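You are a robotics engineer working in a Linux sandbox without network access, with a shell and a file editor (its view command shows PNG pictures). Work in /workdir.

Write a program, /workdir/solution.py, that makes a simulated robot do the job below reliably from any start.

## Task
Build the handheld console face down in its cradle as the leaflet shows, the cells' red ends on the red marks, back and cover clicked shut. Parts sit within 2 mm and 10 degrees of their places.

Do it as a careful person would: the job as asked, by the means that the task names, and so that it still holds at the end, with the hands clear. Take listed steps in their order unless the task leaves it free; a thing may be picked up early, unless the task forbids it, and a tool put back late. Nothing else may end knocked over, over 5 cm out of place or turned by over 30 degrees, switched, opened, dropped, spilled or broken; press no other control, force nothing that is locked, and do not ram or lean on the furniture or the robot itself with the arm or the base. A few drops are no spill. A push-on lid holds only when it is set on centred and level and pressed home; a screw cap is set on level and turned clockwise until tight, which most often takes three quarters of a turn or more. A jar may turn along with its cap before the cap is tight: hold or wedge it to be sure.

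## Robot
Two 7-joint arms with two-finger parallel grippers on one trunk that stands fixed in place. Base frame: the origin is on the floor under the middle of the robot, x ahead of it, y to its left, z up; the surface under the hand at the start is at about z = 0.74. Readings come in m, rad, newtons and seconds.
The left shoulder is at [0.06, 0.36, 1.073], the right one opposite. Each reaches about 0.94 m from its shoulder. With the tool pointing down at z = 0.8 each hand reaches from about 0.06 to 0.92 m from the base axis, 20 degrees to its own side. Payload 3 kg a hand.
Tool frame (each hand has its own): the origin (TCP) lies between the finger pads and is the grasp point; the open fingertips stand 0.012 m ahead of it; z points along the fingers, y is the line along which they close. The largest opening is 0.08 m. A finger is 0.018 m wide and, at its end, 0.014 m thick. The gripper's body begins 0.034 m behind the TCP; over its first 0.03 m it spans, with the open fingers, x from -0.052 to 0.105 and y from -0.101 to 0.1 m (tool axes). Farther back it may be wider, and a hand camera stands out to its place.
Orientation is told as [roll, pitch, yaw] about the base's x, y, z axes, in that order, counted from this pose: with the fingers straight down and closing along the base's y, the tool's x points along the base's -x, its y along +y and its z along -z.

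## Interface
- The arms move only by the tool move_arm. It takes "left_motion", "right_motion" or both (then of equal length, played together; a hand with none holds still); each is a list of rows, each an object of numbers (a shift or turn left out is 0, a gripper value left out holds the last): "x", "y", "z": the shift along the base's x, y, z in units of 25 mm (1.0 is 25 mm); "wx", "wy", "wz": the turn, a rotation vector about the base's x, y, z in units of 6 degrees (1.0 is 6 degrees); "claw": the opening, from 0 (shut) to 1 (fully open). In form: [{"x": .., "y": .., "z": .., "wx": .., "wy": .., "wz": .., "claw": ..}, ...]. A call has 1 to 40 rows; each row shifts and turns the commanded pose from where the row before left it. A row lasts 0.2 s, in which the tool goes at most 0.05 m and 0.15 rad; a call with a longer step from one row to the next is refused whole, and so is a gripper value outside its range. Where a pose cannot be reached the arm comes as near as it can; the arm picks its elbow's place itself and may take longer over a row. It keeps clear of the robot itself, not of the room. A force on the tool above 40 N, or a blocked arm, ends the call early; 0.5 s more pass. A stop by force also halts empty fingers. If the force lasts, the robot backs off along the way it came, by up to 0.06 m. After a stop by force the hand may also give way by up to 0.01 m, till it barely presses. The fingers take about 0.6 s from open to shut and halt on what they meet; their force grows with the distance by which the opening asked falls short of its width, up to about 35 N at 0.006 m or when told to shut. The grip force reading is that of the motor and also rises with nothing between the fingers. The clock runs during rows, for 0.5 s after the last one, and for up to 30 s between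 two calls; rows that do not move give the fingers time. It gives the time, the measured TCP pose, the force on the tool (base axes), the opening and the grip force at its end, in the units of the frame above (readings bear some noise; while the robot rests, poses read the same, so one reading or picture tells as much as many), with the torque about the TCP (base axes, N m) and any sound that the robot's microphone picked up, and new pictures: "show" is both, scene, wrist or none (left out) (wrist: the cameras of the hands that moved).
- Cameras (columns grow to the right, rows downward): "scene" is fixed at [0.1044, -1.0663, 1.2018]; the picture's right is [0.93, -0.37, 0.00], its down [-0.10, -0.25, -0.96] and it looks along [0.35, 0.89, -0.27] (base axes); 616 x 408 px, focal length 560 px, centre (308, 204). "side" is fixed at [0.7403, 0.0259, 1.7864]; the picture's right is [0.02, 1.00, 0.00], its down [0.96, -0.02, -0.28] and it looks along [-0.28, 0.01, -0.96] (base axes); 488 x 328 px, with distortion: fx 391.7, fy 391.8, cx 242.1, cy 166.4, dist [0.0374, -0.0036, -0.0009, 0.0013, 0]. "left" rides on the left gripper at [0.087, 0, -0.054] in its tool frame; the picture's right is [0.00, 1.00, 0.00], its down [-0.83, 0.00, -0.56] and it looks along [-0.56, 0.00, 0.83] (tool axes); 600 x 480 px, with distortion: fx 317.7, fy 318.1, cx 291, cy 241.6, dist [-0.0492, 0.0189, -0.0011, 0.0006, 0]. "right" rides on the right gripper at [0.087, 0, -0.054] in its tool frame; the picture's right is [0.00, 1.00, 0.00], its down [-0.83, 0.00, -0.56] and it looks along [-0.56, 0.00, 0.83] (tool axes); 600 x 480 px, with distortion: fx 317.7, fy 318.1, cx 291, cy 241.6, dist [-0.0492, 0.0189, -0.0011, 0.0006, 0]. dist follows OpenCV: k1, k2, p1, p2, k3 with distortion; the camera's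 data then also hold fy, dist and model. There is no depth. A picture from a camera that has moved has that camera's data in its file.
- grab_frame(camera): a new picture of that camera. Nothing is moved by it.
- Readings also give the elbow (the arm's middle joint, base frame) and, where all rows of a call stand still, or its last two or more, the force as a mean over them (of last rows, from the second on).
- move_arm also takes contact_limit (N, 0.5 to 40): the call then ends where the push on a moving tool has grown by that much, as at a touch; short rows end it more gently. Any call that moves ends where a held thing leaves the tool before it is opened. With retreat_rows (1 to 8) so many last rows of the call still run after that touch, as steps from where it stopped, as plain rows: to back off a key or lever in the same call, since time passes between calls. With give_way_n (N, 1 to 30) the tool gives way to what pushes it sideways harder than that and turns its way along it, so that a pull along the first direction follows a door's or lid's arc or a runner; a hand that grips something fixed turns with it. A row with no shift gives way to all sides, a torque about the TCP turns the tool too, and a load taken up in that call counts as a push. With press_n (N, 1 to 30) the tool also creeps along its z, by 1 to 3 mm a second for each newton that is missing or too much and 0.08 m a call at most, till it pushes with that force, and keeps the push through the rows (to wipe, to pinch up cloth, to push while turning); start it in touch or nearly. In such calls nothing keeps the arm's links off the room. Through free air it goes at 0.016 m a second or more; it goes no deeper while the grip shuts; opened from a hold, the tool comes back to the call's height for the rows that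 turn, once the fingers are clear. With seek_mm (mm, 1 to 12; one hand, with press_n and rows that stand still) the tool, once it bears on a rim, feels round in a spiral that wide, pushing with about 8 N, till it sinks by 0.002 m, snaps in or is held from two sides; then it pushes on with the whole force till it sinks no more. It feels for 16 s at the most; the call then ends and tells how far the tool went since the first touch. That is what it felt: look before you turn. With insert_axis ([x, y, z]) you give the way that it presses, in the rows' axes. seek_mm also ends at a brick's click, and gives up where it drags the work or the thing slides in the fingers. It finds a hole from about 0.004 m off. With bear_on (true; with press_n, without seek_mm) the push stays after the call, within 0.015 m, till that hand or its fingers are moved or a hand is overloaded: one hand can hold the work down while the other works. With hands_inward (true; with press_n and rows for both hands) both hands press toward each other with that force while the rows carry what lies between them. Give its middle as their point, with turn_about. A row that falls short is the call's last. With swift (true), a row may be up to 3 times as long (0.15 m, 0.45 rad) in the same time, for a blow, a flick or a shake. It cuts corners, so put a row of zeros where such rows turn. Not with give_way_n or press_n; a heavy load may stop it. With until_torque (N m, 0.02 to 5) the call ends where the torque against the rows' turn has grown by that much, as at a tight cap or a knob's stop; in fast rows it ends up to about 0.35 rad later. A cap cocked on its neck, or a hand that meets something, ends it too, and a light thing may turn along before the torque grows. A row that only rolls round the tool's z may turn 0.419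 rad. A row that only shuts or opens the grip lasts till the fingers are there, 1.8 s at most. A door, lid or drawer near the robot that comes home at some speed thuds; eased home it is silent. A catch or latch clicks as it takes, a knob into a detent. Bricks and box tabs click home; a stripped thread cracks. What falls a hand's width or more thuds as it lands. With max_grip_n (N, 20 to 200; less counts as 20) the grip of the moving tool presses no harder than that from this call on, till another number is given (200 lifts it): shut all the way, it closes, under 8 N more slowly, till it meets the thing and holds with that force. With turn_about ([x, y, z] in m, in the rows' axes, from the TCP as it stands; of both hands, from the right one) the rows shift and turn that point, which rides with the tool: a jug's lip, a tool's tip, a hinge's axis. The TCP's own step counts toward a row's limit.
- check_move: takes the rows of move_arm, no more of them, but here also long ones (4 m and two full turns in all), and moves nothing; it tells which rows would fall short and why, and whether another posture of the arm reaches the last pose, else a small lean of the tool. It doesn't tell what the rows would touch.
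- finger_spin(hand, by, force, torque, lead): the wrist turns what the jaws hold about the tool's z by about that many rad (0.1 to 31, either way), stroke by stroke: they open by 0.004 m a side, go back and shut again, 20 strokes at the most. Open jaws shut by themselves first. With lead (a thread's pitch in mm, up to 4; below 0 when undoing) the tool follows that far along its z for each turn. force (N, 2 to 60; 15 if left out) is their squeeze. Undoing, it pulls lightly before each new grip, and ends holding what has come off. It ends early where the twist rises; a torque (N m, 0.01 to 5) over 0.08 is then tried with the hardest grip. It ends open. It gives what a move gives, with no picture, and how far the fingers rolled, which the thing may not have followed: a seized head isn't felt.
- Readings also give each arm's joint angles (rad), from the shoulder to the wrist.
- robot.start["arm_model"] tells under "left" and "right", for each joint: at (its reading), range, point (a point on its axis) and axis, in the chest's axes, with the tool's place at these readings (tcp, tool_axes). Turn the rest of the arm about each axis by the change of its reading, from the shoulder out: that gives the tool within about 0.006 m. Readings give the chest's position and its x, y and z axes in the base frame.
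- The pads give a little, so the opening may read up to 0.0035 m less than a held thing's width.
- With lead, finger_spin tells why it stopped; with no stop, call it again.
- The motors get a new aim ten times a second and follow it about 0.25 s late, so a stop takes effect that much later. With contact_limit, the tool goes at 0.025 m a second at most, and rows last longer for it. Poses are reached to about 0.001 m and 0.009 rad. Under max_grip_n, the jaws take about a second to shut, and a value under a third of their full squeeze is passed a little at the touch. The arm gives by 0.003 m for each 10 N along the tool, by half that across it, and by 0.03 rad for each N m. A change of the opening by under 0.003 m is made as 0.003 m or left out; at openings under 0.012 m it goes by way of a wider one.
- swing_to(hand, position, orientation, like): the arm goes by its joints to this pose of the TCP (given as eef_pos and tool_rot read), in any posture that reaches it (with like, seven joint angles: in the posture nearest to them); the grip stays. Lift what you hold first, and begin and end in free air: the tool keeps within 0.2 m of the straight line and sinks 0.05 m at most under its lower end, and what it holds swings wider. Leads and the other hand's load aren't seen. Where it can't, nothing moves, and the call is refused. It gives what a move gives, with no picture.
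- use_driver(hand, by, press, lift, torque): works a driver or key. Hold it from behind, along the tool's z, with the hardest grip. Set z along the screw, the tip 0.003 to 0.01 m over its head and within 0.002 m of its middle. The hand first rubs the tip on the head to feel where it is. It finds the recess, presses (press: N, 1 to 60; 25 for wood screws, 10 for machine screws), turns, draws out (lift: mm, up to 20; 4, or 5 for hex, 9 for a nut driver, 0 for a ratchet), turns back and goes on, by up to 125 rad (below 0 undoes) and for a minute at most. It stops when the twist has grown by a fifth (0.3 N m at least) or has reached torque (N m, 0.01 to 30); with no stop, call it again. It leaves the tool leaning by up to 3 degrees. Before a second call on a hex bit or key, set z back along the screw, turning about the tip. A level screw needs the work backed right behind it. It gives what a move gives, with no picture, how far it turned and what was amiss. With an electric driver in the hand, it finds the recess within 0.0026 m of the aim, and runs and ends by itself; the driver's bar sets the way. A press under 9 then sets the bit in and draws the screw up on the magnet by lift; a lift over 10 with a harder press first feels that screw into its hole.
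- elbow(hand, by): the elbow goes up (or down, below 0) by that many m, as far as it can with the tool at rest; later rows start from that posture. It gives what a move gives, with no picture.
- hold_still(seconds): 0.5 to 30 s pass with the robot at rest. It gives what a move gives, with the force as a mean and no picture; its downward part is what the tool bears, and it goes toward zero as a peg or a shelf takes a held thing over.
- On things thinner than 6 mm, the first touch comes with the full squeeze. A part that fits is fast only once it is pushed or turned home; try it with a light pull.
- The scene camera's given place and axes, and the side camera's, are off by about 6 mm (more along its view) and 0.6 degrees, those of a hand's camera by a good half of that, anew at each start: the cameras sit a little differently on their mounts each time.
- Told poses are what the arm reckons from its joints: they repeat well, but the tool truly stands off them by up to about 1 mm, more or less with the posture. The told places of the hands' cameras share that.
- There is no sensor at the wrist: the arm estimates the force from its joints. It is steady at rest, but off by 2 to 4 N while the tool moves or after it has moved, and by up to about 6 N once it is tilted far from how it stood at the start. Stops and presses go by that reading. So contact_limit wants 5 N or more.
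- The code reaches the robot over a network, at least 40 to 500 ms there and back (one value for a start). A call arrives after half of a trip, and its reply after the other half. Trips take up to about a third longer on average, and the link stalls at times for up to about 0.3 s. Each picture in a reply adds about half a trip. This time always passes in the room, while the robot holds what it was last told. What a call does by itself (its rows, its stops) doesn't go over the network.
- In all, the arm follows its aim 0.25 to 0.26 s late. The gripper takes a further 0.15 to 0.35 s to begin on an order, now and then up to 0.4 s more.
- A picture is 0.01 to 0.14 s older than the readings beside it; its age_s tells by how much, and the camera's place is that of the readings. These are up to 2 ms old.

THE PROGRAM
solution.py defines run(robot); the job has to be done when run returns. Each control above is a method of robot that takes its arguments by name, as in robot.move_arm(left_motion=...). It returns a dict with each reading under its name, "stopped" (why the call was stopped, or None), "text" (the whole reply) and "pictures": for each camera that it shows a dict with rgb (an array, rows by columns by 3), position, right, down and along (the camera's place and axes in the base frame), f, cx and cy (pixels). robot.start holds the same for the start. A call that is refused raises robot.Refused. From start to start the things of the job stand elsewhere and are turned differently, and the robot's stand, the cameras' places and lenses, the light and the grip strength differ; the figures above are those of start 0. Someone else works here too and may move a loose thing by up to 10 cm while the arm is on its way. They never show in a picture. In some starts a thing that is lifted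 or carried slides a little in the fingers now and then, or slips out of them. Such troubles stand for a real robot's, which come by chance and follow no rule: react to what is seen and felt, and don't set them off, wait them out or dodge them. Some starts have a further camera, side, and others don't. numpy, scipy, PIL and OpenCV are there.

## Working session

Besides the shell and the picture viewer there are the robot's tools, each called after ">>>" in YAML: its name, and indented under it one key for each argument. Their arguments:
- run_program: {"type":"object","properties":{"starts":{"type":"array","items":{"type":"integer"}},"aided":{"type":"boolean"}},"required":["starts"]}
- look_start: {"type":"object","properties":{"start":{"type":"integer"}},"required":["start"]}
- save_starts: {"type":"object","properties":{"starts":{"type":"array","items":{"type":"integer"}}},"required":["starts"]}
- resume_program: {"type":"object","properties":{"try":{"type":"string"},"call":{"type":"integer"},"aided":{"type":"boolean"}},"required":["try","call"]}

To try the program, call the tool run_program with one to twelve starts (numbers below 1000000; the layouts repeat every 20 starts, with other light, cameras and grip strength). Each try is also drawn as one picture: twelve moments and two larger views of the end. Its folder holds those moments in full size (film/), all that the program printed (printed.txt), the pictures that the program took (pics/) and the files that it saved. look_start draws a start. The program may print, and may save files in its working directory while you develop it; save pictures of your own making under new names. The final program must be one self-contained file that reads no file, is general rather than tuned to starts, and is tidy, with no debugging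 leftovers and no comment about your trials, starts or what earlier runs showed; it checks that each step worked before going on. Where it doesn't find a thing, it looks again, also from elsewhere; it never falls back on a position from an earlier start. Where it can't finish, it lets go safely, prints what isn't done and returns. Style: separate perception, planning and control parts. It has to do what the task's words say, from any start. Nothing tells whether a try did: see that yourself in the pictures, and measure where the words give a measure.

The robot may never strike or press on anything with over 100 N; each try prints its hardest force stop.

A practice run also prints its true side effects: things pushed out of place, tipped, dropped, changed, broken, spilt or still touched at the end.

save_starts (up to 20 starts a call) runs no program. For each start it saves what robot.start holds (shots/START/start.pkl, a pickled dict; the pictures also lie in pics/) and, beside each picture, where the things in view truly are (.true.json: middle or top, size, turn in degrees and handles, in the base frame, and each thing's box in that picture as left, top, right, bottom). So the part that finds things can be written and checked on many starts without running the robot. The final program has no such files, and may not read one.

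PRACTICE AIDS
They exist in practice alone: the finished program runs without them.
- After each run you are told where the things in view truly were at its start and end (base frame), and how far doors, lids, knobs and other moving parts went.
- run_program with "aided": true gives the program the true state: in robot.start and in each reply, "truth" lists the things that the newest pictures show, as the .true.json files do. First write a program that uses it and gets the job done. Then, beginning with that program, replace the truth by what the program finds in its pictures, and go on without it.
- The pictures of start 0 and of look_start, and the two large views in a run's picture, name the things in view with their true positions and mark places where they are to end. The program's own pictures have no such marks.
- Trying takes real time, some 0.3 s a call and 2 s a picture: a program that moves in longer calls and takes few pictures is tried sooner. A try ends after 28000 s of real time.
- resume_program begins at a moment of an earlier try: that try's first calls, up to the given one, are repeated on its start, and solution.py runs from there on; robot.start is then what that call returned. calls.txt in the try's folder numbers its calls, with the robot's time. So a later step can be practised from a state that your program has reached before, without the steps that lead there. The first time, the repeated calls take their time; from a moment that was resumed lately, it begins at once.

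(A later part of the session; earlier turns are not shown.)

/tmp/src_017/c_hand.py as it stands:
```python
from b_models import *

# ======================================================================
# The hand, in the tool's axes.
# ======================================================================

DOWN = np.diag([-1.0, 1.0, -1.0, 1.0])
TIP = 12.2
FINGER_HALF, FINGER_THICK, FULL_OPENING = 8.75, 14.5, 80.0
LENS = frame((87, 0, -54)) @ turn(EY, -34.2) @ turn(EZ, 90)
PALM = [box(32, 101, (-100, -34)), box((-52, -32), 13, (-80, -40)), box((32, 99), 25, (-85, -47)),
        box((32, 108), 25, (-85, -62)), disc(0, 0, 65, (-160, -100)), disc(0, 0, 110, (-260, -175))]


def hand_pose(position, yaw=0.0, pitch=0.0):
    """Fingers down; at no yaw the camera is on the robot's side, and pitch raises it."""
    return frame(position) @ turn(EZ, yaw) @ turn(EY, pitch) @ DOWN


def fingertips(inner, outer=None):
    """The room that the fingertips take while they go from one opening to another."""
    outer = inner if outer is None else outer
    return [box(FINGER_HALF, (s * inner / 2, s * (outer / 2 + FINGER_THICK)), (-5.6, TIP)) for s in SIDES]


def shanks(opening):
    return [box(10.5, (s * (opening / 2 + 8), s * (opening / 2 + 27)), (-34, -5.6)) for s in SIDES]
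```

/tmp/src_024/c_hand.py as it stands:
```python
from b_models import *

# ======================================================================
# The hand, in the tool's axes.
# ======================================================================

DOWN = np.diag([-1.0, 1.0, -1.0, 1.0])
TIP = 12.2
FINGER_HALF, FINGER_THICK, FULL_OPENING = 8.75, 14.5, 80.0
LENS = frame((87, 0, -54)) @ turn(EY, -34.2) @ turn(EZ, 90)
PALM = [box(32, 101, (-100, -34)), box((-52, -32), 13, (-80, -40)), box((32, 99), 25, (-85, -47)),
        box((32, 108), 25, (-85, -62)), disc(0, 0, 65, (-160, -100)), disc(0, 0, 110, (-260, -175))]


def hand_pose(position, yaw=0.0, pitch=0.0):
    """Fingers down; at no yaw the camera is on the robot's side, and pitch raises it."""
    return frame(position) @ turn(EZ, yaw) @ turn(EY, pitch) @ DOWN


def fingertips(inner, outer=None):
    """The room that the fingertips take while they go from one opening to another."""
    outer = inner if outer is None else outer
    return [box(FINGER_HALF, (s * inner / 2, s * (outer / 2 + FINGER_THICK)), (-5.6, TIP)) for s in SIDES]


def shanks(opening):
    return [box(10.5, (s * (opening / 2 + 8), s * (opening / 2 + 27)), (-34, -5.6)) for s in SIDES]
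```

```bash
cd /workdir; cat src/d_vision.py
```

```text
from c_hand import *

# ======================================================================
# Perception: fitting a shape's edges to pictures.
# ======================================================================

FAINT = 0.06


def sample(image, pixels, method=cv2.INTER_LINEAR):
    """The image's values at an array of pixel places, rows by columns by 2."""
    return cv2.remap(image, np.float32(pixels), None, method)


# The rays on which materials lie in log(R/G), log(B/G), with the board's mat as the origin.
PALETTE = dict(mat=[(-0.05, 0), (0.01, 0)], table=[(-0.25, -0.1), (-0.5, -0.14), (-2.5, -0.19)],
               grey=[(0.13, -0.06), (0.2, -0.13)], teal=[(-0.65, -0.07), (-2.5, -0.05)],
               blue=[(-0.02, 0.3), (-0.2, 0.5), (-1, 0.8)], purple=[(0.36, 0.25), (0.9, 1.1)],
               red=[(0.6, -0.1), (2.5, -0.35)], yellow=[(0.37, -0.68), (0.55, -2.5)], tan=[(0.33, -0.3), (0.44, -0.52)],
               orange=[(0.56, -0.45), (0.8, -1.4)], green=[(-0.08, -0.27), (-1.3, -0.9)])
COLOURS = list(PALETTE) + ['black', 'white']


@lru_cache(maxsize=None)
def palette_chart():
    """The nearest material for each chroma, in steps of 0.01 from -2.5."""
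    chart = np.zeros((len(PALETTE), 501, 501), np.uint8)
    for layer, ray in zip(chart, PALETTE.values()):
        cv2.polylines(layer, [np.int32(np.rint(np.array(ray) * 100 + 250))], False, 1)
    return np.argmin([cv2.distanceTransform(1 - layer, cv2.DIST_L2, 5) for layer in chart], 0).astype(np.uint8)


def share(labels, colours):
    return np.isin(labels, [COLOURS.index(name) for name in colours]).mean()


class View:
    """A picture from a hand's camera, with the hand as it stood."""

    def __init__(self, picture, hand, opening, mount, mat_colour):
        self.rgb, self.mat_colour = np.asarray(picture['rgb']), mat_colour
        self.smooth = cv2.GaussianBlur(self.rgb.astype(np.float32), (0, 0), 0.7)
        self.hand, self.opening, self.pose = hand, opening, hand @ mount
        self.focal = np.array([picture['f'], picture.get('fy', picture['f'])])
        self.centre = np.array([picture['cx'], picture['cy']])
        self.distortion = np.array(picture.get('dist', np.zeros(5)), float)

    @property
    def eye(self):
        return self.pose[:3, 3]

    @property
    def fingers(self):
        return [s.moved(self.hand) for s in fingertips(self.opening) + shanks(self.opening)]

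    def project(self, points):
        p = (points - self.eye) @ self.pose[:3, :3]
        flat = np.clip(p[..., :2] / np.maximum(p[..., 2:], 1.0), -2, 2)
        x, y = flat[..., 0], flat[..., 1]
        k1, k2, p1, p2, k3 = self.distortion
        r = x * x + y * y
        bent = [x * k + 2 * p1 * x * y + p2 * (r + 2 * x * x), y * k + 2 * p2 * x * y + p1 * (r + 2 * y * y)]
        return np.stack(bent, -1) * self.focal + self.centre

    def rays(self, pixels):
        flat = (np.atleast_2d(pixels) - self.centre) / self.focal
        flat = cv2.undistortPoints(flat[:, None], np.eye(3), self.distortion)[:, 0]
        return unit(np.c_[flat, np.ones(len(flat))] @ self.pose[:3, :3].T)

    def on_level(self, pixels, z):
        rays = self.rays(pixels)
        return self.eye + rays * ((z - self.eye[2]) / np.minimum(rays[:, 2:], -0.05))

    def shows(self, pixels, margin=3):
        return ((pixels > margin) & (pixels < np.array(self.rgb.shape[1::-1]) - 1 - margin)).all(-1)

    def edges_of(self, shape, pose, blockers=()):
        """The shape's edge points and tangents (its own axes) that nothing hides from this camera."""
        points, tangents = shape.seen_edges(carry(inverse(pose), self.eye))
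        placed = carry(pose, points)
        seen = self.shows(self.project(placed))
        for solid, margin in [(s, 0.3) for s in self.fingers] + [(s, -0.05) for s in blockers]:
            seen &= ~solid.hides(placed, self.eye, margin)
        return points[seen], tangents[seen]

    @cached_property
    def ray_grid(self):
        """The rays of every third pixel."""
        rows, columns = np.mgrid[1:self.rgb.shape[0]:3, 1:self.rgb.shape[1]:3]
        return self.rays(np.c_[columns.ravel(), rows.ravel()]).reshape(*rows.shape, 3)

    def covered(self, solids, margin, floor):
        """The pixels on which these solids, grown by the margin, lie in front of a floor at this height."""
        ends = self.eye + self.ray_grid * ((floor - self.eye[2]) / np.minimum(self.ray_grid[..., 2:], -0.05))
        mask = np.zeros(ends.shape[:2], bool)
        for solid in solids:
            mask |= solid.hides(ends, self.eye, margin)
        return cv2.resize(np.float32(mask), self.rgb.shape[1::-1]) > 0.5

    @cached_property
    def labels(self):
        """Each pixel's place in COLOURS. Black and white are told by the light on the bench round about."""
        image = (cv2.GaussianBlur(self.smooth, (0, 0), 0.7) + 2) / self.mat_colour
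        a, b = (np.clip(np.rint(np.log(image[..., k] / image[..., 1]) * 100 + 250), 0, 500).astype(int) for k in (0, 2))
        labels = palette_chart()[b, a]
        mat, table, grey = (labels == COLOURS.index(name) for name in ('mat', 'table', 'grey'))
        light, bench = image[..., 1] / np.where(table, 0.7, 1).astype(np.float32), np.float32(mat | table)
        shade = light / (cv2.blur(light * bench, (75, 75)) + 0.01) * (cv2.blur(bench, (75, 75)) + 0.01)
        labels[(mat | table) & (shade < 0.5) | grey & (shade < 0.72)] = COLOURS.index('black')
        labels[grey & (shade > 1.02)] = COLOURS.index('white')
        return labels

    def coloured(self, colours):
        return np.isin(self.labels, [COLOURS.index(name) for name in colours])

    @cached_property
    def ridges(self):
        """The picture's edges as ridges of one height and width, each with its direction as a doubled angle."""
        image = cv2.GaussianBlur(self.smooth, (0, 0), 0.5)
        scale = 1 / (image.mean(2, keepdims=True) + 25)
        gy, gx = (np.gradient(image, axis=k) * scale for k in (0, 1))
        doubled = np.stack([(gx * gx - gy * gy).sum(2), (2 * gx * gy).sum(2)], -1)
        power, angle = np.linalg.norm(doubled, axis=2), np.arctan2(doubled[..., 1], doubled[..., 0]) / 2
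        across, places = np.stack([np.cos(angle), np.sin(angle)], -1), np.indices(power.shape)[::-1].transpose(1, 2, 0)
        crest = (power >= sample(power, places + across)) & (power > sample(power, places - across))
        return 2.2 * cv2.GaussianBlur(doubled * (crest / (power + FAINT ** 2))[..., None].astype(np.float32), (0, 0), 0.9)

    def support(self, points, tangents):
        """How well an edge in the picture bears out each edge point (poses by points), from about 0 to 1."""
        pixels = self.project(points)
        x, y = np.moveaxis(unit(self.project(points + 0.1 * tangents) - pixels + 1e-12), -1, 0)
        return (sample(self.ridges, pixels) * np.stack([y * y - x * x, -2 * x * y], -1)).sum(-1)

    def find_edges(self, points, tangents, reach):
        """Looks across each edge point for the picture's edge, up to reach pixels away.

        Gives its offset in pixels, its weight, and the pixels by which the point crosses the edge per mm.
        """
        pixels = self.project(points)
        along = unit(self.project(points + 0.1 * tangents) - pixels + 1e-12)
        across = np.c_[-along[:, 1], along[:, 0]]
        steps = np.arange(-reach - 1, reach + 1.01, 0.5)
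        line = pixels[:, None] + steps[:, None] * across[:, None]
        profile = np.mean([sample(self.smooth, line + k * along[:, None], cv2.INTER_CUBIC) for k in (-1, 0, 1)], 0)
        slope = np.linalg.norm(profile[:, 2:] - profile[:, :-2], axis=2) / (profile.mean((1, 2))[:, None] + 25)
        before, here, after, steps = slope[:, :-2], slope[:, 1:-1], slope[:, 2:], steps[2:-2]
        score = ((here >= before) & (here > after)) * np.sqrt(abs(here)) * np.exp(-0.5 * (steps / (0.6 * reach)) ** 2)
        best = np.arange(len(points)), score.argmax(1)
        before, here, after = before[best], here[best], after[best]
        offset = steps[best[1]] + 0.25 * np.clip((before - after) / np.minimum(before - 2 * here + after, -1e-6), -1, 1)
        found = (score[best] > 0) & self.shows(pixels, reach + 2)
        weight = found * here ** 2 / (here ** 2 + FAINT ** 2) / (1 + (offset / (0.3 * reach)) ** 2) ** 2
        gradient = np.stack([((self.project(points + 0.05 * e) - pixels) * across).sum(1) / 0.05 for e in np.eye(3)], 1)
        return offset, weight, gradient


def stiffness(spread, axes=np.eye(3)):
    """The weight of a belief in a pose, from its spread in mm and degrees along the given axes."""
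    both = np.kron(np.eye(2), axes)
    return both @ np.diag((np.array(spread, float) * np.repeat([1, np.pi / 180], 3)) ** -2) @ both.T


def supports(views, shape, poses, blockers=()):
    """How well the pictures' edges bear out each of some poses that lie close together."""
    poses = np.array(poses)
    found = [np.zeros((len(poses), 1))]
    for view in views:
        points, tangents = view.edges_of(shape, poses[len(poses) // 2], blockers)
        if len(points):
            axes = poses[:, :3, :3].transpose(0, 2, 1)
            found.append(view.support(points @ axes + poses[:, None, :3, 3], tangents @ axes))
    return np.concatenate(found, 1).mean(1)


def scan(views, shape, pose, directions, reach, step, blockers=()):
    """The best of the poses that are shifted from this one along the directions, and its support."""
    run = np.arange(-int(reach / step), int(reach / step) + 1) * step
    poses = [shifted(pose, np.dot(amounts, directions)) for amounts in product(run, repeat=len(directions))]
    scores = supports(views, shape, poses, blockers)
    return poses[scores.argmax()], scores.max()


def fit(views, shape, pose, belief, reaches=(4, 3, 2, 2), blockers=(), believed=None):
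    """The pose near the given one at which the shape's edges lie on the pictures', and its support."""
    believed = pose if believed is None else believed
    for turn_number, reach in enumerate(reaches):
        if turn_number % 2 == 0:
            edges = [(view, *view.edges_of(shape, pose, blockers)) for view in views]
        normal, pull = belief.copy(), belief @ twist_between(pose, believed)
        for view, points, tangents in edges:
            if len(points):
                points = carry(pose, points)
                offset, weight, gradient = view.find_edges(points, tangents @ pose[:3, :3].T, reach)
                rows = np.c_[gradient, np.cross(points - pose[:3, 3], gradient)]
                normal += rows.T @ (rows * weight[:, None])
                pull += rows.T @ (weight * offset)
        pose = nudged(pose, np.linalg.solve(normal, pull))
    return pose, supports(views, shape, [pose], blockers)[0]


def calibrate(views, shape, pose, mount, reaches, height_spread=30.0):
    """Fits the level shape's pose and the camera's mount together; each view may be off a little by itself."""
    slop = np.array([twist_between(view.hand @ mount, view.pose) for view in views])
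    for reach in reaches:
        normal = np.zeros((12 + slop.size,) * 2)
        pull = np.zeros(len(normal))
        normal[:6, :6] = stiffness((30, 30, height_spread, 0.002, 0.002, 30))
        normal[6:12, 6:12] = stiffness((5, 5, 5, 1, 1, 1))
        normal[12:, 12:] = np.kron(np.eye(len(views)), stiffness((0.15, 0.15, 0.15, 0.02, 0.02, 0.02)))
        pull[12:] = -normal[12:, 12:] @ slop.ravel()
        for i, view in enumerate(views):
            view.pose = nudged(view.hand @ mount, slop[i])
            points, tangents = view.edges_of(shape, pose)
            points = carry(pose, points)
            offset, weight, gradient = view.find_edges(points, tangents @ pose[:3, :3].T, reach)
            by_camera = -np.c_[gradient, np.cross(points - view.eye, gradient)]
            rows = np.zeros((len(points), len(normal)))
            rows[:, :6] = np.c_[gradient, np.cross(points - pose[:3, 3], gradient)]
            rows[:, 6:12] = by_camera @ np.kron(np.eye(2), view.hand[:3, :3])
            rows[:, 12 + 6 * i:18 + 6 * i] = by_camera
            normal += 0.3 * rows.T @ (rows * weight[:, None])
            pull += 0.3 * rows.T @ (weight * offset)
        change = np.linalg.solve(normal, pull)
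        pose, mount, slop = nudged(pose, change[:6]), nudged(mount, change[6:12]), slop + change[12:].reshape(-1, 6)
    for view in views:
        view.pose = view.hand @ mount
    return pose, mount
```

```bash
cd /workdir; cat src/e_find.py
```

```text
from d_vision import *

# ======================================================================
# Perception: finding the shell and the loose parts.
# ======================================================================


def yellowness(view):
    return (view.smooth[..., 0] - view.smooth[..., 2]) / (view.smooth.sum(2) + 20)


def spot_shell(view, height, yaws=range(-30, 31, 2)):
    """The likeness and rough pose of what looks most like the front shell: a lone yellow frame round a window."""
    cell, low = 2.0, np.array([250.0, -400, height + 6])
    places = low + cell * np.stack(np.mgrid[0:350, 0:400, 0:1], -1)[:, :, 0]
    plan = np.float32(sample(yellowness(view), view.project(places)) > 0.13)
    offsets = cell * np.stack(np.mgrid[-55:56, -55:56, 0:1], -1)[:, :, 0]
    found = []
    for yaw in yaws:
        x, y, _ = np.moveaxis(carry(turn(EZ, -yaw), offsets), -1, 0)
        outside, window = np.maximum(abs(x) - 40, abs(y) - 80), (abs(x - 8) < 20) & (abs(y) < 29)
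        zones = (((outside < 0) & ~window, 1), (window, -0.5), ((outside > 0) & (outside < 20), -1))
        scores = cv2.filter2D(plan, -1, np.float32(sum(sign * zone / zone.sum() for zone, sign in zones)))
        best = np.unravel_index(scores.argmax(), scores.shape)
        found.append((scores[best], level(*places[best][:2], height, yaw)))
    return max(found, key=lambda f: f[0])


def mat_colour(view, shell):
    """The colour of the board's mat round the shell, as this camera sees it."""
    pixels = view.project(carry(shell, [(x, y, BOARD) for x in (-80, -65, 65, 80) for y in range(-100, 101, 5)]))
    return np.median(sample(view.smooth, pixels[view.shows(pixels)][None])[0], 0)


def line_up(view, shell, rough):
    """Moves the view's camera so that its picture of the shell falls on the shell's supposed pose."""
    seen = shell
    if rough:
        plain = copy(view)
        plain.smooth = np.repeat(50 + 200 * yellowness(view)[..., None], 3, 2)
        seen = spot_shell(view, shell[2, 3], [yaw_of(shell)])[1]
        seen = fit([plain], SHELL_OUTLINE, seen, stiffness((5, 5, 5, 0.2, 0.2, 2)), (12, 10, 8, 6, 4))[0]
    starts = [scan([view], FRONT_SHELL, shifted(seen, depth * unit(view.eye - seen[:3, 3])), view.pose[:3, :2].T, 3, 0.6)
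              for depth in (-4, 0, 4)]
    fits = [fit([view], FRONT_SHELL, pose, stiffness((2, 2, 2, 0.3, 0.3, 1)), (3, 3, 2, 2)) for pose, _ in starts]
    view.pose = shell @ inverse(max(fits, key=lambda f: f[1])[0]) @ view.pose


def shell_and_mount(views, shell, mount):
    """The shell's pose and the camera's mount from pictures all round the shell, and the worst picture's support."""
    for attempt in range(4):
        for view in views:
            line_up(view, shell, rough=attempt == 0)
        shell, mount = calibrate(views, FRONT_SHELL, shell, mount, (2, 4, 3, 2, 2, 2))
        worst = min(supports([view], FRONT_SHELL, [shell])[0] for view in views)
        if attempt and worst > 0.4:
            break
    return shell, mount, worst


def brush_of(view, shell, width):
    """A round brush that is so many mm wide at the height of the shell."""
    pixels = max(3, int(width * view.focal[0] / (view.eye[2] - shell[2, 3]) / 2) * 2 + 1)
    return cv2.getStructuringElement(cv2.MORPH_ELLIPSE, (pixels, pixels))


def thick(view, shell, mask, narrowest):
    """The mask without long stretches that are narrower than so many mm."""
    mask = cv2.morphologyEx(np.uint8(mask), cv2.MORPH_CLOSE, cv2.getStructuringElement(cv2.MORPH_CROSS, (3, 3)))
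    brush = brush_of(view, shell, narrowest)
    return mask & cv2.dilate(cv2.morphologyEx(mask, cv2.MORPH_OPEN, brush), brush)


def outlines_in(mask):
    return [outline[:, 0] for outline in cv2.findContours(mask, cv2.RETR_EXTERNAL, cv2.CHAIN_APPROX_SIMPLE)[0]]


Spot = namedtuple('Spot', 'doubt middle outline cut')


class Bench:
    """What is known of the bench: where the cradle stands, how the front shell lies in the play that this leaves it,
    the parts seated in the shell, and boxes round the loose things."""

    def __init__(self, cradle):
        self.cradle, self.shell, self.seated, self.boxes = cradle, cradle, [], []

    def placed(self, solids):
        return [solid.moved(self.cradle) for solid in solids]

    def solids_of(self, parts):
        return [solid for part in parts for solid in part.shape.placed(self.shell @ part.seat)]

    def console(self):
        return FRONT_SHELL.placed(self.shell) + self.solids_of(self.seated)

    def fixed(self):
        return self.placed(FIXTURES) + self.console()

    def blockers(self, place, radius):
        """The fixed things that may hide some of a part with this radius at this place."""
        return [solid for solid in self.placed([PROJECT_BOARD] + CRADLE) + self.console() if solid.distance(place) < radius + 25]

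    def uppermost(self):
        """The shape of the shell that shows from above, its pose on the front shell, and the parts that lie on it."""
        for count, part in enumerate(self.seated, 1):
            if part.name == 'back shell':
                return part.shape, part.seat, self.seated[count:]
        return FRONT_SHELL, np.eye(4), self.seated

    def follow_shell(self, views, blockers):
        """Takes the shell's pose from these pictures; tells whether they show it in its cradle."""
        shape, seat, parts = self.uppermost()
        blockers, run = self.solids_of(parts) + blockers, np.arange(-1.5, 1.6, 0.5)
        poses = [self.cradle @ level(x, y, 0, yaw) @ seat for yaw, x, y in product(np.arange(-2.7, 2.8, 0.3), run, run)]
        pose, support = fit(views, shape, poses[supports(views, shape, poses, blockers).argmax()],
                            stiffness((1, 1, 0.7, 0.1, 0.1, 0.4)), (3, 3, 2, 2, 2, 2), blockers)
        if support > 0.22:
            self.shell = pose @ inverse(seat)
        log('   shell', tw(self.cradle, pose @ inverse(seat)), '%.2f' % support)  #dev
        return support > 0.22

    def ground(self, point):
        """The height of the table, the board or the shell's plates under a point."""
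        x, y, _ = carry(inverse(self.cradle), point)
        on_board = PROJECT_BOARD.distance(np.array([x, y, BOARD])) < 1
        return self.cradle[2, 3] + (6 if self.on_console(point) else BOARD if on_board else TABLE)

    def rested(self, part, pose):
        """The pose set down on the table or the board, if it is very nearly there."""
        points = carry(pose, part.skin)
        lowest = points[points[:, 2].argmin()]
        gap = lowest[2] - self.ground(carry(pose, part.middle))
        flat = flattened(part, pose)[1] < 1
        return shifted(pose, -gap * EZ) if flat and abs(gap) < 3.5 and not self.on_console(lowest) else pose

    def on_console(self, point):
        return (abs(carry(inverse(self.cradle), point)[:2]) < (40, 80)).all()

    def off_console(self, point):
        return box(40, 80, (TABLE, 60)).moved(self.cradle).distance(point)

    def off_board(self, point):
        return PROJECT_BOARD.distance(carry(inverse(self.cradle), point))

    def hidden(self, view, screens):
        """The pixels that show the fingers, the leaflet, what is beyond the table, or one of the screens."""
        return view.covered(view.fingers + self.placed([LEAFLET, BEYOND_TABLE]) + screens, 1.5, self.cradle[2, 3] + TABLE)

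    def console_screens(self):
        large = [solid for solid in self.solids_of(self.seated) if solid.half.max() > 17]
        return [box(40, 80, (BOARD, 14)).moved(self.shell)] + self.placed(CRADLE) + large

    def backdrop(self, view, part):
        """The pixels of the shells' bare plastic, and those in which the cradle or the console has the part's colours."""
        def covered(solids, margin):
            grow = cv2.dilate if margin > 0 else cv2.erode
            mask = view.covered(solids, 0, self.cradle[2, 3] + TABLE)
            return grow(np.uint8(mask), brush_of(view, self.shell, 2 * abs(margin))) > 0

        shape, seat, parts = self.uppermost()
        plastic = FRONT_SHELL.placed(self.shell) + shape.placed(self.shell @ seat)
        dark = [solid.moved(self.shell @ seat) for solid in shape.solids if solid.role != 'body']
        if 'yellow' in part.colours:
            alike = covered(plastic, 2.5) & ~covered(self.solids_of(parts), -3)
        else:
            alike = covered(dark * ('grey' in part.colours) + self.solids_of(p for p in parts if p.colours.keys() & part.colours), 2)
        alike |= covered(self.placed(CRADLE), 2)
        return covered(plastic, -2) & ~covered(dark + self.solids_of(parts), 2) & ~alike, alike

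    def strange_edges(self, view):
        """The pixels on clear edges that the cradle and the console do not account for."""
        shape, seat, parts = self.uppermost()
        solids = [s.moved(self.shell @ seat) for s in shape.solids] + self.solids_of(parts) + self.placed(CRADLE)
        pixels = view.project(np.concatenate([s.skin(1) if s.is_round else s.edges(1)[0] for s in solids]
                                             + [LETTERING.moved(self.shell).skin(1)]))
        known = np.zeros(view.labels.shape, np.uint8)
        known[tuple(np.rint(pixels[view.shows(pixels)]).astype(int).T[::-1])] = 1
        return (np.linalg.norm(view.ridges, axis=2) > 0.5) & ~np.bool_(cv2.dilate(known, brush_of(view, self.shell, 4)))

    def patches(self, view, part, near_console):
        """Outlines round the pixels that show the part if anything does, and the pixels in which it would not show.

        On the bare shell it is whatever is not yellow; before things of its own colour, only its edges tell of it.
        """
        blind = self.hidden(view, [] if near_console else self.console_screens())
        blind[[0, -1]] = blind[:, [0, -1]] = True
        bare, alike = self.backdrop(view, part) if near_console else (False, blind)
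        coloured = np.where(bare, ~view.coloured(['yellow', 'tan', 'orange']), view.coloured(part.colours)) & ~blind
        telling = view.coloured([name for name, least in part.colours.items() if least and name != 'black']) & coloured
        mask = thick(view, self.cradle, coloured & ~alike, 4.5) | thick(view, self.cradle, telling & ~alike, 0)
        if not near_console:
            return outlines_in(mask), blind
        edges = np.uint8(self.strange_edges(view) & alike) & cv2.erode(np.uint8(coloured), np.ones((5, 5)))
        for outline in outlines_in(edges):
            if np.ptp(outline, axis=0).max() >= len(brush_of(view, self.shell, 5)):
                cv2.polylines(mask, [outline], True, 1)
        groups = cv2.connectedComponents(mask | np.uint8(coloured & (alike | bare)))[1] * mask
        return [cv2.convexHull(cv2.findNonZero(np.uint8(groups == k)))[:, 0] for k in np.unique(groups)[1:]], blind | alike

    def footprint(self, view, outline, height):
        """The level pose and the sides of the rectangle round an outline, for a thing seen at this height."""
        z = self.ground(view.on_level(outline.mean(0), self.cradle[2, 3])[0]) + height
        (x, y), sides, yaw = cv2.minAreaRect(np.float32(view.on_level(outline, z)[:, :2]))
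        return level(x, y, z, yaw), np.array(sides) + 0.01

    def spots(self, view, part, near_console=False):
        """The patches of the picture that could be the part, the least doubtful first."""
        outlines, blind = self.patches(view, part, near_console)
        near_blind = cv2.dilate(np.uint8(blind), np.ones((9, 9))) > 0
        ground = COLOURS if near_console else ['mat', 'table', 'tan', 'black']
        spots = []
        for outline in outlines:
            pose, sides = self.footprint(view, outline, 0.7 * part.size[2])
            ratios, cut = np.log(np.sort(sides) / np.sort(part.size)[1:]), near_blind[outline[:, 1], outline[:, 0]]
            if ratios.sum() > -1.8:
                patch = cv2.fillPoly(np.zeros(blind.shape, np.uint8), [outline], 1)
                inside, ring = view.labels[patch > 0], view.labels[cv2.dilate(patch, np.ones((9, 9))) > patch]
                doubt = (abs(ratios) * np.where(ratios < 0, (0.6, 1.0), (0.5, 1.5))).sum() + 0.3 * cut.any()
                doubt += sum(0.5 * max(0, 1 - share(inside, [name]) / least) for name, least in part.colours.items() if least)
                doubt += ('white' not in part.colours) * share(inside, ['white']) + 0.8 * max(0, 0.7 - share(ring, ground))
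                spots.append(Spot(doubt + self.off_board(pose[:3, 3]) / 300, pose[:3, 3], outline, cut))
        return sorted(spots, key=lambda spot: spot.doubt)

    def note(self, view, screens=()):
        """Renews the boxes round the compact things that a picture from above shows; the screens get none."""
        def plainly_shown(solid):
            corners = solid.skin(1000)
            return view.shows(view.project(corners)).all() and not any(f.hides(corners, view.eye).any() for f in view.fingers)

        self.boxes = [solid for solid in self.boxes if not plainly_shown(solid)
                      and all(solid.distance(screen.pose[:3, 3]) > 0 for screen in screens)]
        mask = ~(view.coloured(['mat', 'table']) | self.hidden(view, self.console_screens() + list(screens)))
        for outline in outlines_in(thick(view, self.cradle, mask, 7.5)):
            pose, sides = self.footprint(view, outline, 6)
            compact = cv2.contourArea(outline) > 0.45 * np.prod(cv2.minAreaRect(outline)[1])
            on_table = carry(inverse(self.cradle), pose[:3, 3])[0] > -230 and self.off_board(pose[:3, 3]) < 150
            if compact and on_table and sides.max() < 260:
                self.boxes.append(box(*sides / 2, (-6, np.clip(0.6 * sides.min(), 12, 28) - 6)).moved(pose))


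Planes = namedtuple('Planes', 'normals offsets cut')


def tangent_planes(view, spot):
    """Planes through the camera that touch a spot from all sides. Where it is cut, the part may reach beyond them."""
    rays = view.rays(spot.outline) @ view.pose[:3, :3]
    angles = np.arange(24) * np.pi / 12
    across = np.c_[np.cos(angles), np.sin(angles)]
    reaches = across @ (rays[:, :2] / rays[:, 2:]).T + 0.3 / view.focal[0]
    normals = unit(np.c_[across, -reaches.max(1)]) @ view.pose[:3, :3].T
    return normals, normals @ view.eye, spot.cut[reaches.argmax(1)]


def misses_of(planes, reaches):
    """How far a part that reaches so far along their normals falls short of the planes, and how much that counts."""
    misses = planes.offsets - reaches
    return misses, np.where(planes.cut & (misses < 0), 0.2, 1.0)


def misfit_of(part, misses, weights):
    return (weights * np.log(1 + (misses / (0.04 * part.shape.radius + 0.4)) ** 2)).mean(-1)


def poses_within(part, planes, middle):
    """Unlike poses in which the part touches the planes from inside, the best first."""
    hull, radius, normals = part.shape.hull - part.middle, part.shape.radius, planes.normals
    axes = np.concatenate([turns(24)[:, :3, :3], Rotation.random(250, random_state=0).as_matrix()])
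    middles = np.tile(middle, (len(axes), 1))
    for scale in (0.4, 0.3, 0.2, 0.15, 0.1, 0.07, 0.05, 0.04, 0.04, 0.04):
        arms = hull[(normals @ axes @ hull.T).argmax(2)] @ axes.transpose(0, 2, 1)
        misses, weights = misses_of(planes, ((arms + middles[:, None]) * normals).sum(2))
        rows = np.concatenate([0 * arms + normals, np.cross(arms, normals) / radius], 2)
        weighed = rows.transpose(0, 2, 1) * (weights / (1 + (misses / (scale * radius + 0.4)) ** 2))[:, None]
        change = np.linalg.solve(weighed @ rows + 0.1 * np.eye(6), weighed @ misses[..., None])[..., 0]
        middles, axes = middles + change[:, :3], Rotation.from_rotvec(change[:, 3:] / radius).as_matrix() @ axes
    misfits = misfit_of(part, misses, weights)
    found, left = [], np.argsort(misfits)[:np.sum(misfits < misfits.min() + 0.8)]
    while len(left) and len(found) < 16:
        found.append(frame(middles[left[0]], axes[left[0]]) @ frame(-part.middle))
        likeness = np.einsum('nij,wij->nw', axes[left], axes[left[0]] @ part.ways[:, :3, :3]).max(1)
        left = left[likeness < 1 + 2 * np.cos(np.radians(20))]
    return found


def evidence(views, shape, pose, blockers):
    """The length of the shape's edges that the pictures bear out, less a share of all of it, per mm of its radius."""
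    total = 0.0
    for view in views:
        points, tangents = view.edges_of(shape, pose, blockers)
        if len(points):
            points, tangents = carry(pose, points), tangents @ pose[:3, :3].T
            lengths = np.linalg.norm(np.cross(tangents, unit(points - view.eye)), axis=1) * shape.step
            total += lengths @ (view.support(points[None], tangents[None])[0] - 0.25)
    return total / shape.radius / len(views)


def spun(views, part, pose, reach, blockers=()):
    """The pose turned about its z to where the pictures bear it out best."""
    poses = [pose @ turn(EZ, angle) for angle in np.arange(-reach, reach + 0.1, 2.5)]
    return max(poses, key=lambda p: evidence(views, part.shape, p, blockers))


def marks_shown(views, part, pose):
    """The share of the part's coloured marks that show where this pose would have them."""
    shown = []
    for view, (colour, place) in product(views, part.marks):
        pixel = view.project(carry(pose, place))
        if view.shows(pixel):
            shown.append(view.labels[round(pixel[1]), round(pixel[0])] == COLOURS.index(colour))
    return np.mean(shown) if shown else 0.0


def flattened(part, pose):
    """The pose turned so that the part lies flat on the side that is most nearly down, and by what angle."""
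    axis = max(np.r_[pose[:3, :3].T, -pose[:3, :3].T], key=lambda a: a[2])
    turned = nudged(pose @ frame(part.middle), np.r_[0, 0, 0, np.cross(axis, EZ) / np.sinc(np.arccos(min(1, axis[2])) / np.pi)])
    return turned @ frame(-part.middle), np.degrees(np.arccos(min(1, axis[2])))


def twins_of(part, pose):
    """The other lies in which the part fills about the same box as at this pose."""
    lies = [pose]
    for axes in Rotation.create_group('O').as_matrix():
        twin = pose @ frame(part.middle, axes) @ frame(-part.middle)
        if np.allclose(abs(axes) @ part.size, part.size, rtol=0.15) and all(part.angle_between(twin, lie) > 45 for lie in lies):
            lies.append(twin)
    return lies[1:]


Sighting = namedtuple('Sighting', 'worth support pose')


def locate(views, spots, part, middle, blockers, expected=None):
    """The sightings of the part that fit its spots and edges in the views, the best first. Some views may lack a spot."""
    planes = Planes(*map(np.concatenate, zip(*(tangent_planes(view, spot) for view, spot in zip(views, spots) if spot))))
    random = np.random.default_rng(0)

    def tried(pose, lean):
        pose, support = fit(views, part.shape, pose, stiffness((2, 2, 2, lean, lean, 6)), (5, 4, 3, 2, 2, 2), blockers)
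        pose = part.upright(pose)
        misfit = misfit_of(part, *misses_of(planes, (carry(pose, part.shape.hull) @ planes.normals.T).max(0)))
        likely = 0.5 * (lean < 1) + part.steadiness * (tilt_of(pose) < 45) + 2 * marks_shown(views, part, pose)
        return Sighting(evidence(views, part.shape, pose, blockers) - misfit + likely, support, pose)

    def tries(pose):
        flat, angle = flattened(part, part.upright(pose))
        return [tried(pose, 6)] + ([tried(flat, 0.001)] if angle < 15 else [])

    def ranked(sightings):
        return sorted(sightings, key=lambda sighting: -sighting.worth)

    guesses = poses_within(part, planes, middle)
    guesses += [level(*carry(pose, part.middle)[:2], middle[2] - 0.7 * part.size[2], yaw_of(pose)) for pose in guesses[:2]]
    if expected is not None:
        flat = flattened(part, expected)[0]
        guesses.append(shifted(flat, carry(guesses[0], part.middle) - carry(flat, part.middle)))
    found = ranked(sum(map(tries, guesses), []))
    for count in range(40):
        if count >= 6 and found[0].support > 0.48:
            break
        jolt = random.normal(0, np.r_[1.2, 1.2, 1.2, 3.5 / np.sqrt(part.size @ part.size - part.size ** 2)])
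        chosen = found[random.integers(min(len(found), 1 + count % 4 * 2))].pose
        found = ranked(found + tries(chosen @ nudged(frame(part.middle), jolt) @ frame(-part.middle)))
    found = ranked(sum(map(tries, twins_of(part, found[0].pose)), found))
    return ranked(found + tries(spun(views, part, found[0].pose, 45, blockers)))


def pose_near(views, part, seat, blockers):
    """The pose at or a little over its seat at which the pictures bear the part out best, and its support."""
    belief = stiffness((1.5, 1.5, 3, 8, 8, 3))
    fits = [fit(views, part.shape, shifted(seat, height * EZ), belief, (4, 4, 3, 2, 2, 2), blockers) for height in (0, 2, 4, 6.5)]
    return max(fits, key=lambda f: evidence(views, part.shape, f[0], blockers))


def pose_beside(views, part, pose, blockers):
    """The pose within a small level shift of this one that the pictures bear out best, and its support."""
    pose = scan(views, part.shape, pose, [EX, EY], 3, 0.5, blockers)[0]
    return fit(views, part.shape, pose, stiffness((1.5, 1.5, 0.03, 0.03, 0.03, 1)), (4, 3, 2, 2, 2, 2), blockers)


def in_hand(view, part, hold, held, directions, reach, spread):
    """The held part's pose in the hand and its support, sought along these axes of the tool round the supposed pose."""
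    shape, axes = part.shape, view.hand[:3, :3]
    if hold.soft:
        shape = shape.squeezed(held[1, :3], view.opening / hold.width)
    pose = scan([view], shape, view.hand @ held, np.array(directions) @ axes.T, reach, 0.4)[0]
    pose, support = fit([view], shape, pose, stiffness(spread, axes), (3, 3, 2, 2, 2, 2))
    return inverse(view.hand) @ pose, support


def as_gripped(view, part, hold, held):
    """Closing fingers draw a part in a little, but don't move it across their pads."""
    return in_hand(view, part, hold, held, [EZ], 4, (0.1, 0.3, 1, 0.7, 0.7, 0.7))


def as_carried(view, part, hold, held):
    """One picture shows well how a part has moved across the line of sight."""
    across = unit(np.cross(EY, carry(held, part.middle) - LENS[:3, 3]))
    return in_hand(view, part, hold, held, [across], 8, (0.5, 0.5, 0.5, 2, 2, 2))


def shift_of(part, a, b):
    """How far the part's outline moves, on average, from one pose to another."""
    return np.linalg.norm(carry(a, part.shape.hull) - carry(b, part.shape.hull), axis=1).mean()
```

```bash
cd /workdir; cat src/g_control.py src/h_scout.py
```

```text
from f_plan import *

# ======================================================================
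# Control: the arms.
# ======================================================================


class Setback(Exception):
    """A step did not go as planned; it may be tried again."""


class DeadEnd(Exception):
    """The job cannot go on."""


def rows_through(start, poses):
    twists = (twist_between(a, b) for a, b in zip([start] + poses, poses))
    return [dict(zip(('x', 'y', 'z', 'wx', 'wy', 'wz'), np.r_[t[:3] / 25, np.degrees(t[3:]) / 6].tolist())) for t in twists]


class Arm:
    """One arm with its gripper and camera. `aim` is where its last order should bring the hand."""

    def __init__(self, robot, side):
        self.robot, self.side = robot, side
        self.offset, self.mount, self.mat_colour, self.clicks = np.zeros(3), LENS, None, 0
        self.read(robot.start)
        self.aim, self.easy_posture = self.pose, self.joints
        self.random = np.random.default_rng(0)

    def order(self, control, **arguments):
        try:
            self.read(control(**arguments))
        except self.robot.Refused as refusal:
            self.aim = self.pose
            raise Setback(str(refusal)) from refusal

    def read(self, reply):
        self.reply = reply
        axes = Rotation.from_euler('xyz', reply[self.side + '_tool_rot']).as_matrix()
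        self.pose = frame(1000 * np.array(reply[self.side + '_eef_pos']) + self.offset, axes) @ DOWN
        self.opening = 1000 * reply[self.side + '_gripper_width']
        self.force, self.joints = np.array(reply[self.side + '_force']), list(reply[self.side + '_joint angles'])
        self.clicks += any(word in str(reply.get('heard')) for word in ('snap', 'click'))
        heard(self, reply)  #dev

    def correct(self, by):
        """Adds a shift to all readings of the hand's place."""
        self.offset, self.pose, self.aim = self.offset + by, shifted(self.pose, by), shifted(self.aim, by)

    def view(self):
        """A picture from where the hand stands."""
        if self.side not in self.reply['pictures']:
            self.play([{}], look=True)
        picture = self.reply['pictures'][self.side]
        axes = Rotation.from_matrix(np.array([picture['right'], picture['down'], picture['along']]).T).as_matrix()
        return View(picture, frame(self.pose[:3, 3], axes @ LENS[:3, :3].T), self.opening, self.mount, self.mat_colour)

    def play(self, rows, look=False, **options):
        """Runs the rows, and tells whether they ran to their end."""
        for first in range(0, len(rows), 40):
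            show = 'wrist' if look and first + 40 >= len(rows) else 'none'
            self.order(self.robot.move_arm, **{self.side + '_motion': rows[first:first + 40]}, show=show, **options)
            if self.reply['stopped']:
                self.aim = self.pose
                return False
        return True

    def path(self, targets, step):
        poses = [self.aim]
        for target in targets:
            if max(gap_between(poses[-1], target)) > 0.01:
                poses += poses_between(self.side, poses[-1], target, step)
        return poses[1:]

    def can_follow(self, targets):
        """Whether the arm could go through the targets without falling short."""
        step = 60
        while len(self.path(targets, step)) > 40:
            step *= 1.3
        rows = rows_through(self.aim, self.path(targets, step))
        return 'fall short' not in self.robot.check_move(**{self.side + '_motion': rows})['text']

    def move(self, *targets, step=40.0, opening=None, rest=1, look=False, gain=0.5, **options):
        """Goes through the targets in straight lines, at step mm a row; tells whether it arrived."""
        rows = rows_through(self.aim, self.path(targets, step)) + [{} for _ in range(rest)] or [{}]
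        if opening is not None:
            rows[0]['claw'] = min(1.0, opening / FULL_OPENING)
        self.aim = targets[-1]
        if not self.play(rows, look, **options):
            return False
        distance, angle = gap_between(self.aim, self.pose)
        arrived = distance < 4 and angle < 2
        self.aim = nudged(self.aim, (gain if arrived else 1.0) * twist_between(self.aim, self.pose))
        if not arrived: log('   SHORT', self.side, self.pose[:3, 3], tw(targets[-1], self.pose), round(swing(self.side, targets[-1])), self.reply[self.side + '_joint angles'])  #dev
        return arrived

    def has_lost(self, width):
        """Whether a thing of this width is gone from between the fingers."""
        return 'left the tool' in (self.reply['stopped'] or '') or self.opening < width - 4.5

    def is_wound_up(self):
        """Whether the upper arm has rolled so far that it nears its stop."""
        return abs(self.joints[2]) > 1.6

    def unwind(self, pose):
        """Swings to a pose in free air, in the posture that the arm began in."""
        log('   UNWIND', self.joints)  #dev
        self.order(self.robot.swing_to, hand=self.side, position=((pose[:3, 3] - self.offset) / 1000).tolist(),
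                   orientation=Rotation.from_matrix((pose @ DOWN)[:3, :3]).as_euler('xyz').tolist(), like=self.easy_posture)
        self.aim = self.pose
        log('   to', self.joints, tw(pose, self.pose))  #dev

    def rise(self, by, step=8.0, **options):
        return self.move(shifted(self.aim, by * EZ), step=step, **options)

    def bear_down(self, by):
        """Orders the hand deeper into what it rests on, which the arm's give turns into a push; gives that push."""
        self.aim = shifted(self.aim, -by * EZ)
        self.play([{'z': -by / 3 / 25}] * 3 + [{}] * 2)
        return self.force[2]

    def settle(self, target, point, slop):
        """Lands on the target again and again, till a point of the hand is within the slop (across, up) of its place."""
        for count in range(14):
            miss = carry(self.pose, point) - carry(target, point)
            if max(np.hypot(*miss[:2]) / slop[0], abs(miss[2]) / slop[1]) < 1 + max(0, count - 6) / 8:
                break
            dither = np.r_[0, 0, 0, np.radians(self.random.uniform(-0.25, 0.25, 2)), 0]
            if not self.move(shifted(target, 2 * EZ), nudged(target, dither), gain=max(0.3, 1 / (count + 2))):
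                raise Setback('the hand was stopped')
        log('   settle', count, miss, tw(target, self.pose)[3:])  #dev

    def grip(self, opening, look=False, **options):
        return self.play([{'claw': min(1.0, opening / FULL_OPENING)}, {}, {}], look, **options)

    def let_go(self, opening):
        """Opens the fingers and rises; fingers that have come to rest round something else are freed of that first."""
        self.grip(opening)
        if self.opening > opening + 1.5:
            self.grip(self.opening + 5)
        self.rise(20)


class Crew:
    """Both arms at the bench. One works while the other is parked."""

    def __init__(self, robot, table_height):
        self.arms = {side: Arm(robot, side) for side in SHOULDER}
        self.arm = self.arms['left']
        self.bench = Bench(level(640, 0, table_height - TABLE))

    def use(self, side):
        if side != self.arm.side:
            self.park()
            self.arm = self.arms[side]
        return self.arm

    def sides(self):
        """The working arm's side, then the other's."""
        return sorted(self.arms, key=lambda side: side != self.arm.side)

    def persist(self, step, tries, goal):
        """Repeats a step till it tells that it is done. After a setback the hand rises clear."""
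        reason = 'it did not come right'
        for _ in range(tries):
            try:
                if step():
                    return
            except Setback as setback:
                log('  SETBACK', setback)  #dev
                reason = setback
                self.arm.rise(20)
        raise DeadEnd(f'could not {goal}: {reason}')

    def park(self):
        pose = hand_pose((400, 1.4 * SHOULDER[self.arm.side][1], self.bench.cradle[2, 3] + 240))
        self.travel(pose)
        if self.arm.is_wound_up():
            self.arm.unwind(pose)

    def stand_clear(self):
        try:
            self.park()
        except Setback as setback:
            print(f'The {self.arm.side} hand is not parked: {setback}.')

    def site(self, solids=()):
        return Site(self.bench.fixed() + self.bench.boxes + list(solids))

    def route(self, start, end, opening=FULL_OPENING, load=NO_LOAD, solids=()):
        """The way between two poses; a long one stays above anything that may have been put on the board."""
        far = np.linalg.norm((start - end)[:2, 3]) > 80 or gap_between(start, end)[1] > 15
        site = self.site(list(solids) + self.bench.placed([box(1500, 1500, (TABLE, 16))]) * bool(far))
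        return site.route(self.arm.side, start, end, opening, load)

    def travel(self, pose, solids=(), look=False):
        self.arm.move(*self.route(self.arm.aim, pose, solids=solids), opening=FULL_OPENING, look=look)
        if self.arm.reply['stopped']:
            raise Setback('the hand met something on its way')

    def go(self, pose, solids=(), look=False):
        """Takes the empty hand to a pose, or as near as it comes; the solids are further things in its way."""
        if self.arm.is_wound_up():
            self.park()
        self.travel(pose, solids, look)

    def view_from(self, pose, solids=()):
        self.go(pose, solids, look=True)
        return self.arm.view()

    def viewpoints(self, target, distance, count, spread=0.0):
        """Poses that show the target, for the working arm if it has good ones, or else for the other."""
        site = self.site()
        options = {side: viewpoints(side, site, arm.aim, target, distance, count, spread) for side, arm in self.arms.items()}

        def worth(side):
            poses = options[side]
            return len(poses) and len(poses) - 3 * (poses[0] @ LENS)[2, 2] + 0.3 * (side == self.arm.side)

        return options[self.use(max(options, key=worth)).side]
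from g_control import *

# ======================================================================
# Control: looking round the bench.
# ======================================================================


def apart(a, b):
    return np.linalg.norm((a - b)[:2])


class Scout:
    """Takes the cameras where they are needed, and keeps the bench's picture up to date."""

    def __init__(self, crew):
        self.crew, self.bench = crew, crew.bench
        self.overview, self.emptied = [], []

    def get_bearings(self):
        """Finds the front shell in its cradle, gauges both cameras on it, and looks over the bench."""
        height = self.bench.cradle[2, 3]
        for side, x, y in (('right', 620, 0), ('left', 620, 120), ('right', 620, -160), ('left', 520, 0)):
            self.crew.use(side)
            likeness, shell = spot_shell(self.crew.view_from(looking(np.array([x, y, height]), 400, 0, 12)), height)
            if likeness > 0.5:
                self.bench.cradle = self.bench.shell = shell
                self.bench.cradle = self.bench.shell = self.gauge('right')
                error = (self.gauge('left') - self.bench.cradle)[:3, 3]
                log('left off by', error)  #dev
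                self.crew.arm.correct(-error)
                self.survey()
                return True
        raise Setback('the front shell was not found')

    def gauge(self, side):
        """Measures how an arm's camera is mounted, and gives the shell's pose as that arm reckons it."""
        arm = self.crew.use(side)
        for distance in (175, 195, 160):
            poses = viewpoints(side, self.crew.site(), arm.aim, carry(self.bench.cradle, 5 * EZ), distance, 6, 0.4)
            views = [self.crew.view_from(pose) for pose in poses]
            shell, arm.mount, support = shell_and_mount(views, self.bench.cradle, LENS)
            if support > 0.3:
                arm.mat_colour = mat_colour(views[0], shell)
                error = self.feel_board(self.clear_place([side])) - BOARD - shell[2, 3]
                log(side, 'shell', shell[:3, 3], round(yaw_of(shell), 2), 'support %.2f' % support, 'touch-vision %.2f' % error, tw(LENS, arm.mount))  #dev
                shell, arm.mount = calibrate(views, FRONT_SHELL, shifted(shell, error * EZ), shifted(arm.mount, -error * EZ),
                                             (3, 3, 2, 2), 0.01)
                log('   then', shell[:3, 3], tw(LENS, arm.mount))  #dev
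                return shell
        raise Setback('the front shell could not be measured')

    def feel_board(self, place):
        """The height of the board at a place, felt with shut fingertips."""
        arm = self.crew.arm
        hand = hand_pose(place + TIP * EZ)
        hand = hand @ turn(EZ, swing(arm.side, hand) / 2)
        self.crew.go(shifted(hand, 55 * EZ))
        arm.grip(0)
        arm.move(shifted(hand, 4 * EZ), step=8, rest=3)
        free = arm.force[2]
        arm.move(shifted(hand, -1 * EZ), step=0.7, gain=0)
        pressed = any(arm.bear_down(2) > free + 4 for _ in range(3))
        height = arm.pose[2, 3] - TIP
        log('   touch', round(height, 2), round(free, 1), arm.force)  #dev
        arm.move(shifted(hand, 55 * EZ), step=15)
        if not pressed:
            raise Setback('the board was not felt')
        return height

    def look_down(self, place, distance, screens=()):
        """A picture of a place from above, or None if no arm can take one."""
        for pose in self.crew.viewpoints(place, distance, 1):
            view = self.crew.view_from(pose)
            self.bench.note(view, screens)
            return view
        return None

    def clear_place(self, sides):
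        """A place on the board with nothing round it."""
        side = self.crew.arm.side
        for room in (40, 40, 35, 30, 25, 25):
            place = free_places(self.bench, sides, self.bench.cradle[:3, 3])[0]
            if self.look_down(place, 190) and all(solid.distance(place + 3 * EZ) > room for solid in self.bench.boxes):
                self.crew.use(side)
                return place
        raise Setback('the board has no free place')

    def survey(self):
        """Looks over the whole bench from above."""
        self.overview, self.emptied = [], []
        for side in self.crew.sides():
            arm = self.crew.use(side)
            for x, y in ((-130, 100), (60, 100), (60, 300), (-130, 300)):
                target = carry(self.bench.cradle, (x, y * np.sign(SHOULDER[side][1]), BOARD))
                for pose in viewpoints(side, self.crew.site(), arm.aim, target, 290, 1):
                    self.overview.append(self.crew.view_from(pose))
                    self.bench.note(self.overview[-1])
        keep('survey', views=self.overview)  #dev

    def leads(self, part):
        """The places where the last survey showed something like the part, the likeliest first."""
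        places = []
        for spot in sorted(sum((self.bench.spots(view, part) for view in self.overview), []), key=lambda s: s.doubt):
            if spot.doubt < 1.5 and all(apart(spot.middle, place) > 20 for place in places + self.emptied):
                places.append(spot.middle)
        return places[:4]

    def find(self, part, likely_places, expected, strayed):
        """The part's pose. It is sought at its likely places first, then ever more closely all over the bench.

        Only a part that may have strayed is sought in the console.
        """
        for count, least in ((3, 0.45), (5, 0.4), (6, 0.28)):
            mistaken = []
            for number, place in enumerate(likely_places + self.leads(part)):
                sighting = self.examine(part, place, None if number else expected, count, mistaken, strayed)
                if sighting and sighting.support + 0.1 * sighting.worth > least:
                    return self.bench.rested(part, sighting.pose)
            self.survey()
        raise DeadEnd(f'the {part.name} was not found')

    def home_in(self, part, place, near_console, mistaken):
        """A picture from over what looks most like the part near a place, and its spot in it; or None."""
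        for _ in range(3):
            top = self.look_down(place, 160 + part.shape.radius)
            spots = [spot for spot in (self.bench.spots(top, part, near_console) if top else [])
                     if spot.doubt < 1.3 + 0.5 * near_console and all(apart(spot.middle, other) > 12 for other in mistaken)]
            if not spots:
                log('  nothing at', place - self.bench.cradle[:3, 3]); keep('nothing', part=part.name, near=near_console, place=place, views=[top] if top else [])  #dev
                return None
            spot = min(spots, key=lambda s: s.doubt + apart(s.middle, place) / 200)
            step, place = apart(spot.middle, place), spot.middle
            if step < 25:
                break
        return top, spot

    def examine(self, part, place, expected, count, mistaken, strayed):
        """The best sighting, from so many sides, of what looks most like the part near a place; or None."""
        radius = part.shape.radius
        near_console = strayed and self.bench.off_console(place) < radius + 15
        found = self.home_in(part, place, near_console, mistaken)
        if not found:
            return None
        top, spot = found
        place, arm = spot.middle, self.crew.arm
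        mistaken.append(place)
        poses = self.crew.viewpoints(place, 110 + radius, count + near_console)
        views, spots = ([top], [spot]) if self.crew.arm is arm else ([], [])
        for pose in poses[len(views):]:
            views.append(self.crew.view_from(pose))
            near = [s for s in self.bench.spots(views[-1], part, near_console) if apart(s.middle, place) < 12 + radius / 2]
            spots.append(min(near, key=lambda s: apart(s.middle, place), default=None))
        if sum(map(bool, spots)) < 2:
            log('  lost from sight at', place - self.bench.cradle[:3, 3]); keep('lost', part=part.name, views=views, place=place, near=near_console)  #dev
            return None
        sighting = locate(views, spots, part, place, self.bench.blockers(place, radius), expected)[0]
        self.bench.note(top, part.shape.placed(sighting.pose))
        log('  seen', self.crew.arm.side, carry(inverse(self.bench.shell), sighting.pose[:3, 3]).round(1), 'tilt %.0f doubt %.2f sup %.2f worth %.2f n%d' % (tilt_of(sighting.pose), spot.doubt, sighting.support, sighting.worth, len(views)), off_truth(part, sighting.pose)); keep('seen', part=part.name, views=views, pose=sighting.pose, near=near_console, place=place, expected=expected)  #dev
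        return sighting

    def close_pair(self, hand, solids=()):
        """Two pictures taken with the hand turned as at this pose, the second from just over it."""
        site, side = self.crew.site(solids), self.crew.arm.side

        def lifted(pose):
            return shifted(pose, max(0, 4 - site.headroom(pose)) * EZ)

        near = lifted(hand)
        options = [lifted(near @ frame(step)) for step in ((-55, 0, -15), (-30, 0, -40), (0, 0, -60), (20, 0, -30))]
        far = next((pose for pose in options if in_reach(side, pose) and gap_between(pose, near)[0] < 90), near)
        return [self.crew.view_from(far, solids), self.crew.view_from(near, solids)]

    def look_at_seat(self, part):
        """The pose of the part if it shows in or just over its seat, or else None."""
        seat = self.bench.shell @ part.seat
        poses = self.crew.viewpoints(carry(seat, part.size[2] * EZ), 115 + part.shape.radius, 3)
        views = [self.crew.view_from(pose, part.shape.placed(shifted(seat, 15 * EZ))) for pose in poses]
        self.bench.follow_shell(views, part.shape.placed(seat))
        seat = self.bench.shell @ part.seat
        pose, support = pose_near(views, part, seat, self.bench.blockers(seat[:3, 3], part.shape.radius))
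        keep('check', part=part.name, views=views, pose=pose, shell=self.bench.shell); error = inverse(seat) @ pose  #dev
        log('  CHECK', (carry(error, part.middle) - part.middle).round(2), tw(np.eye(4), error)[3:].round(1), '%.2f' % support, off_truth(part, seat))  #dev
        return pose if support > 0.3 else None
```

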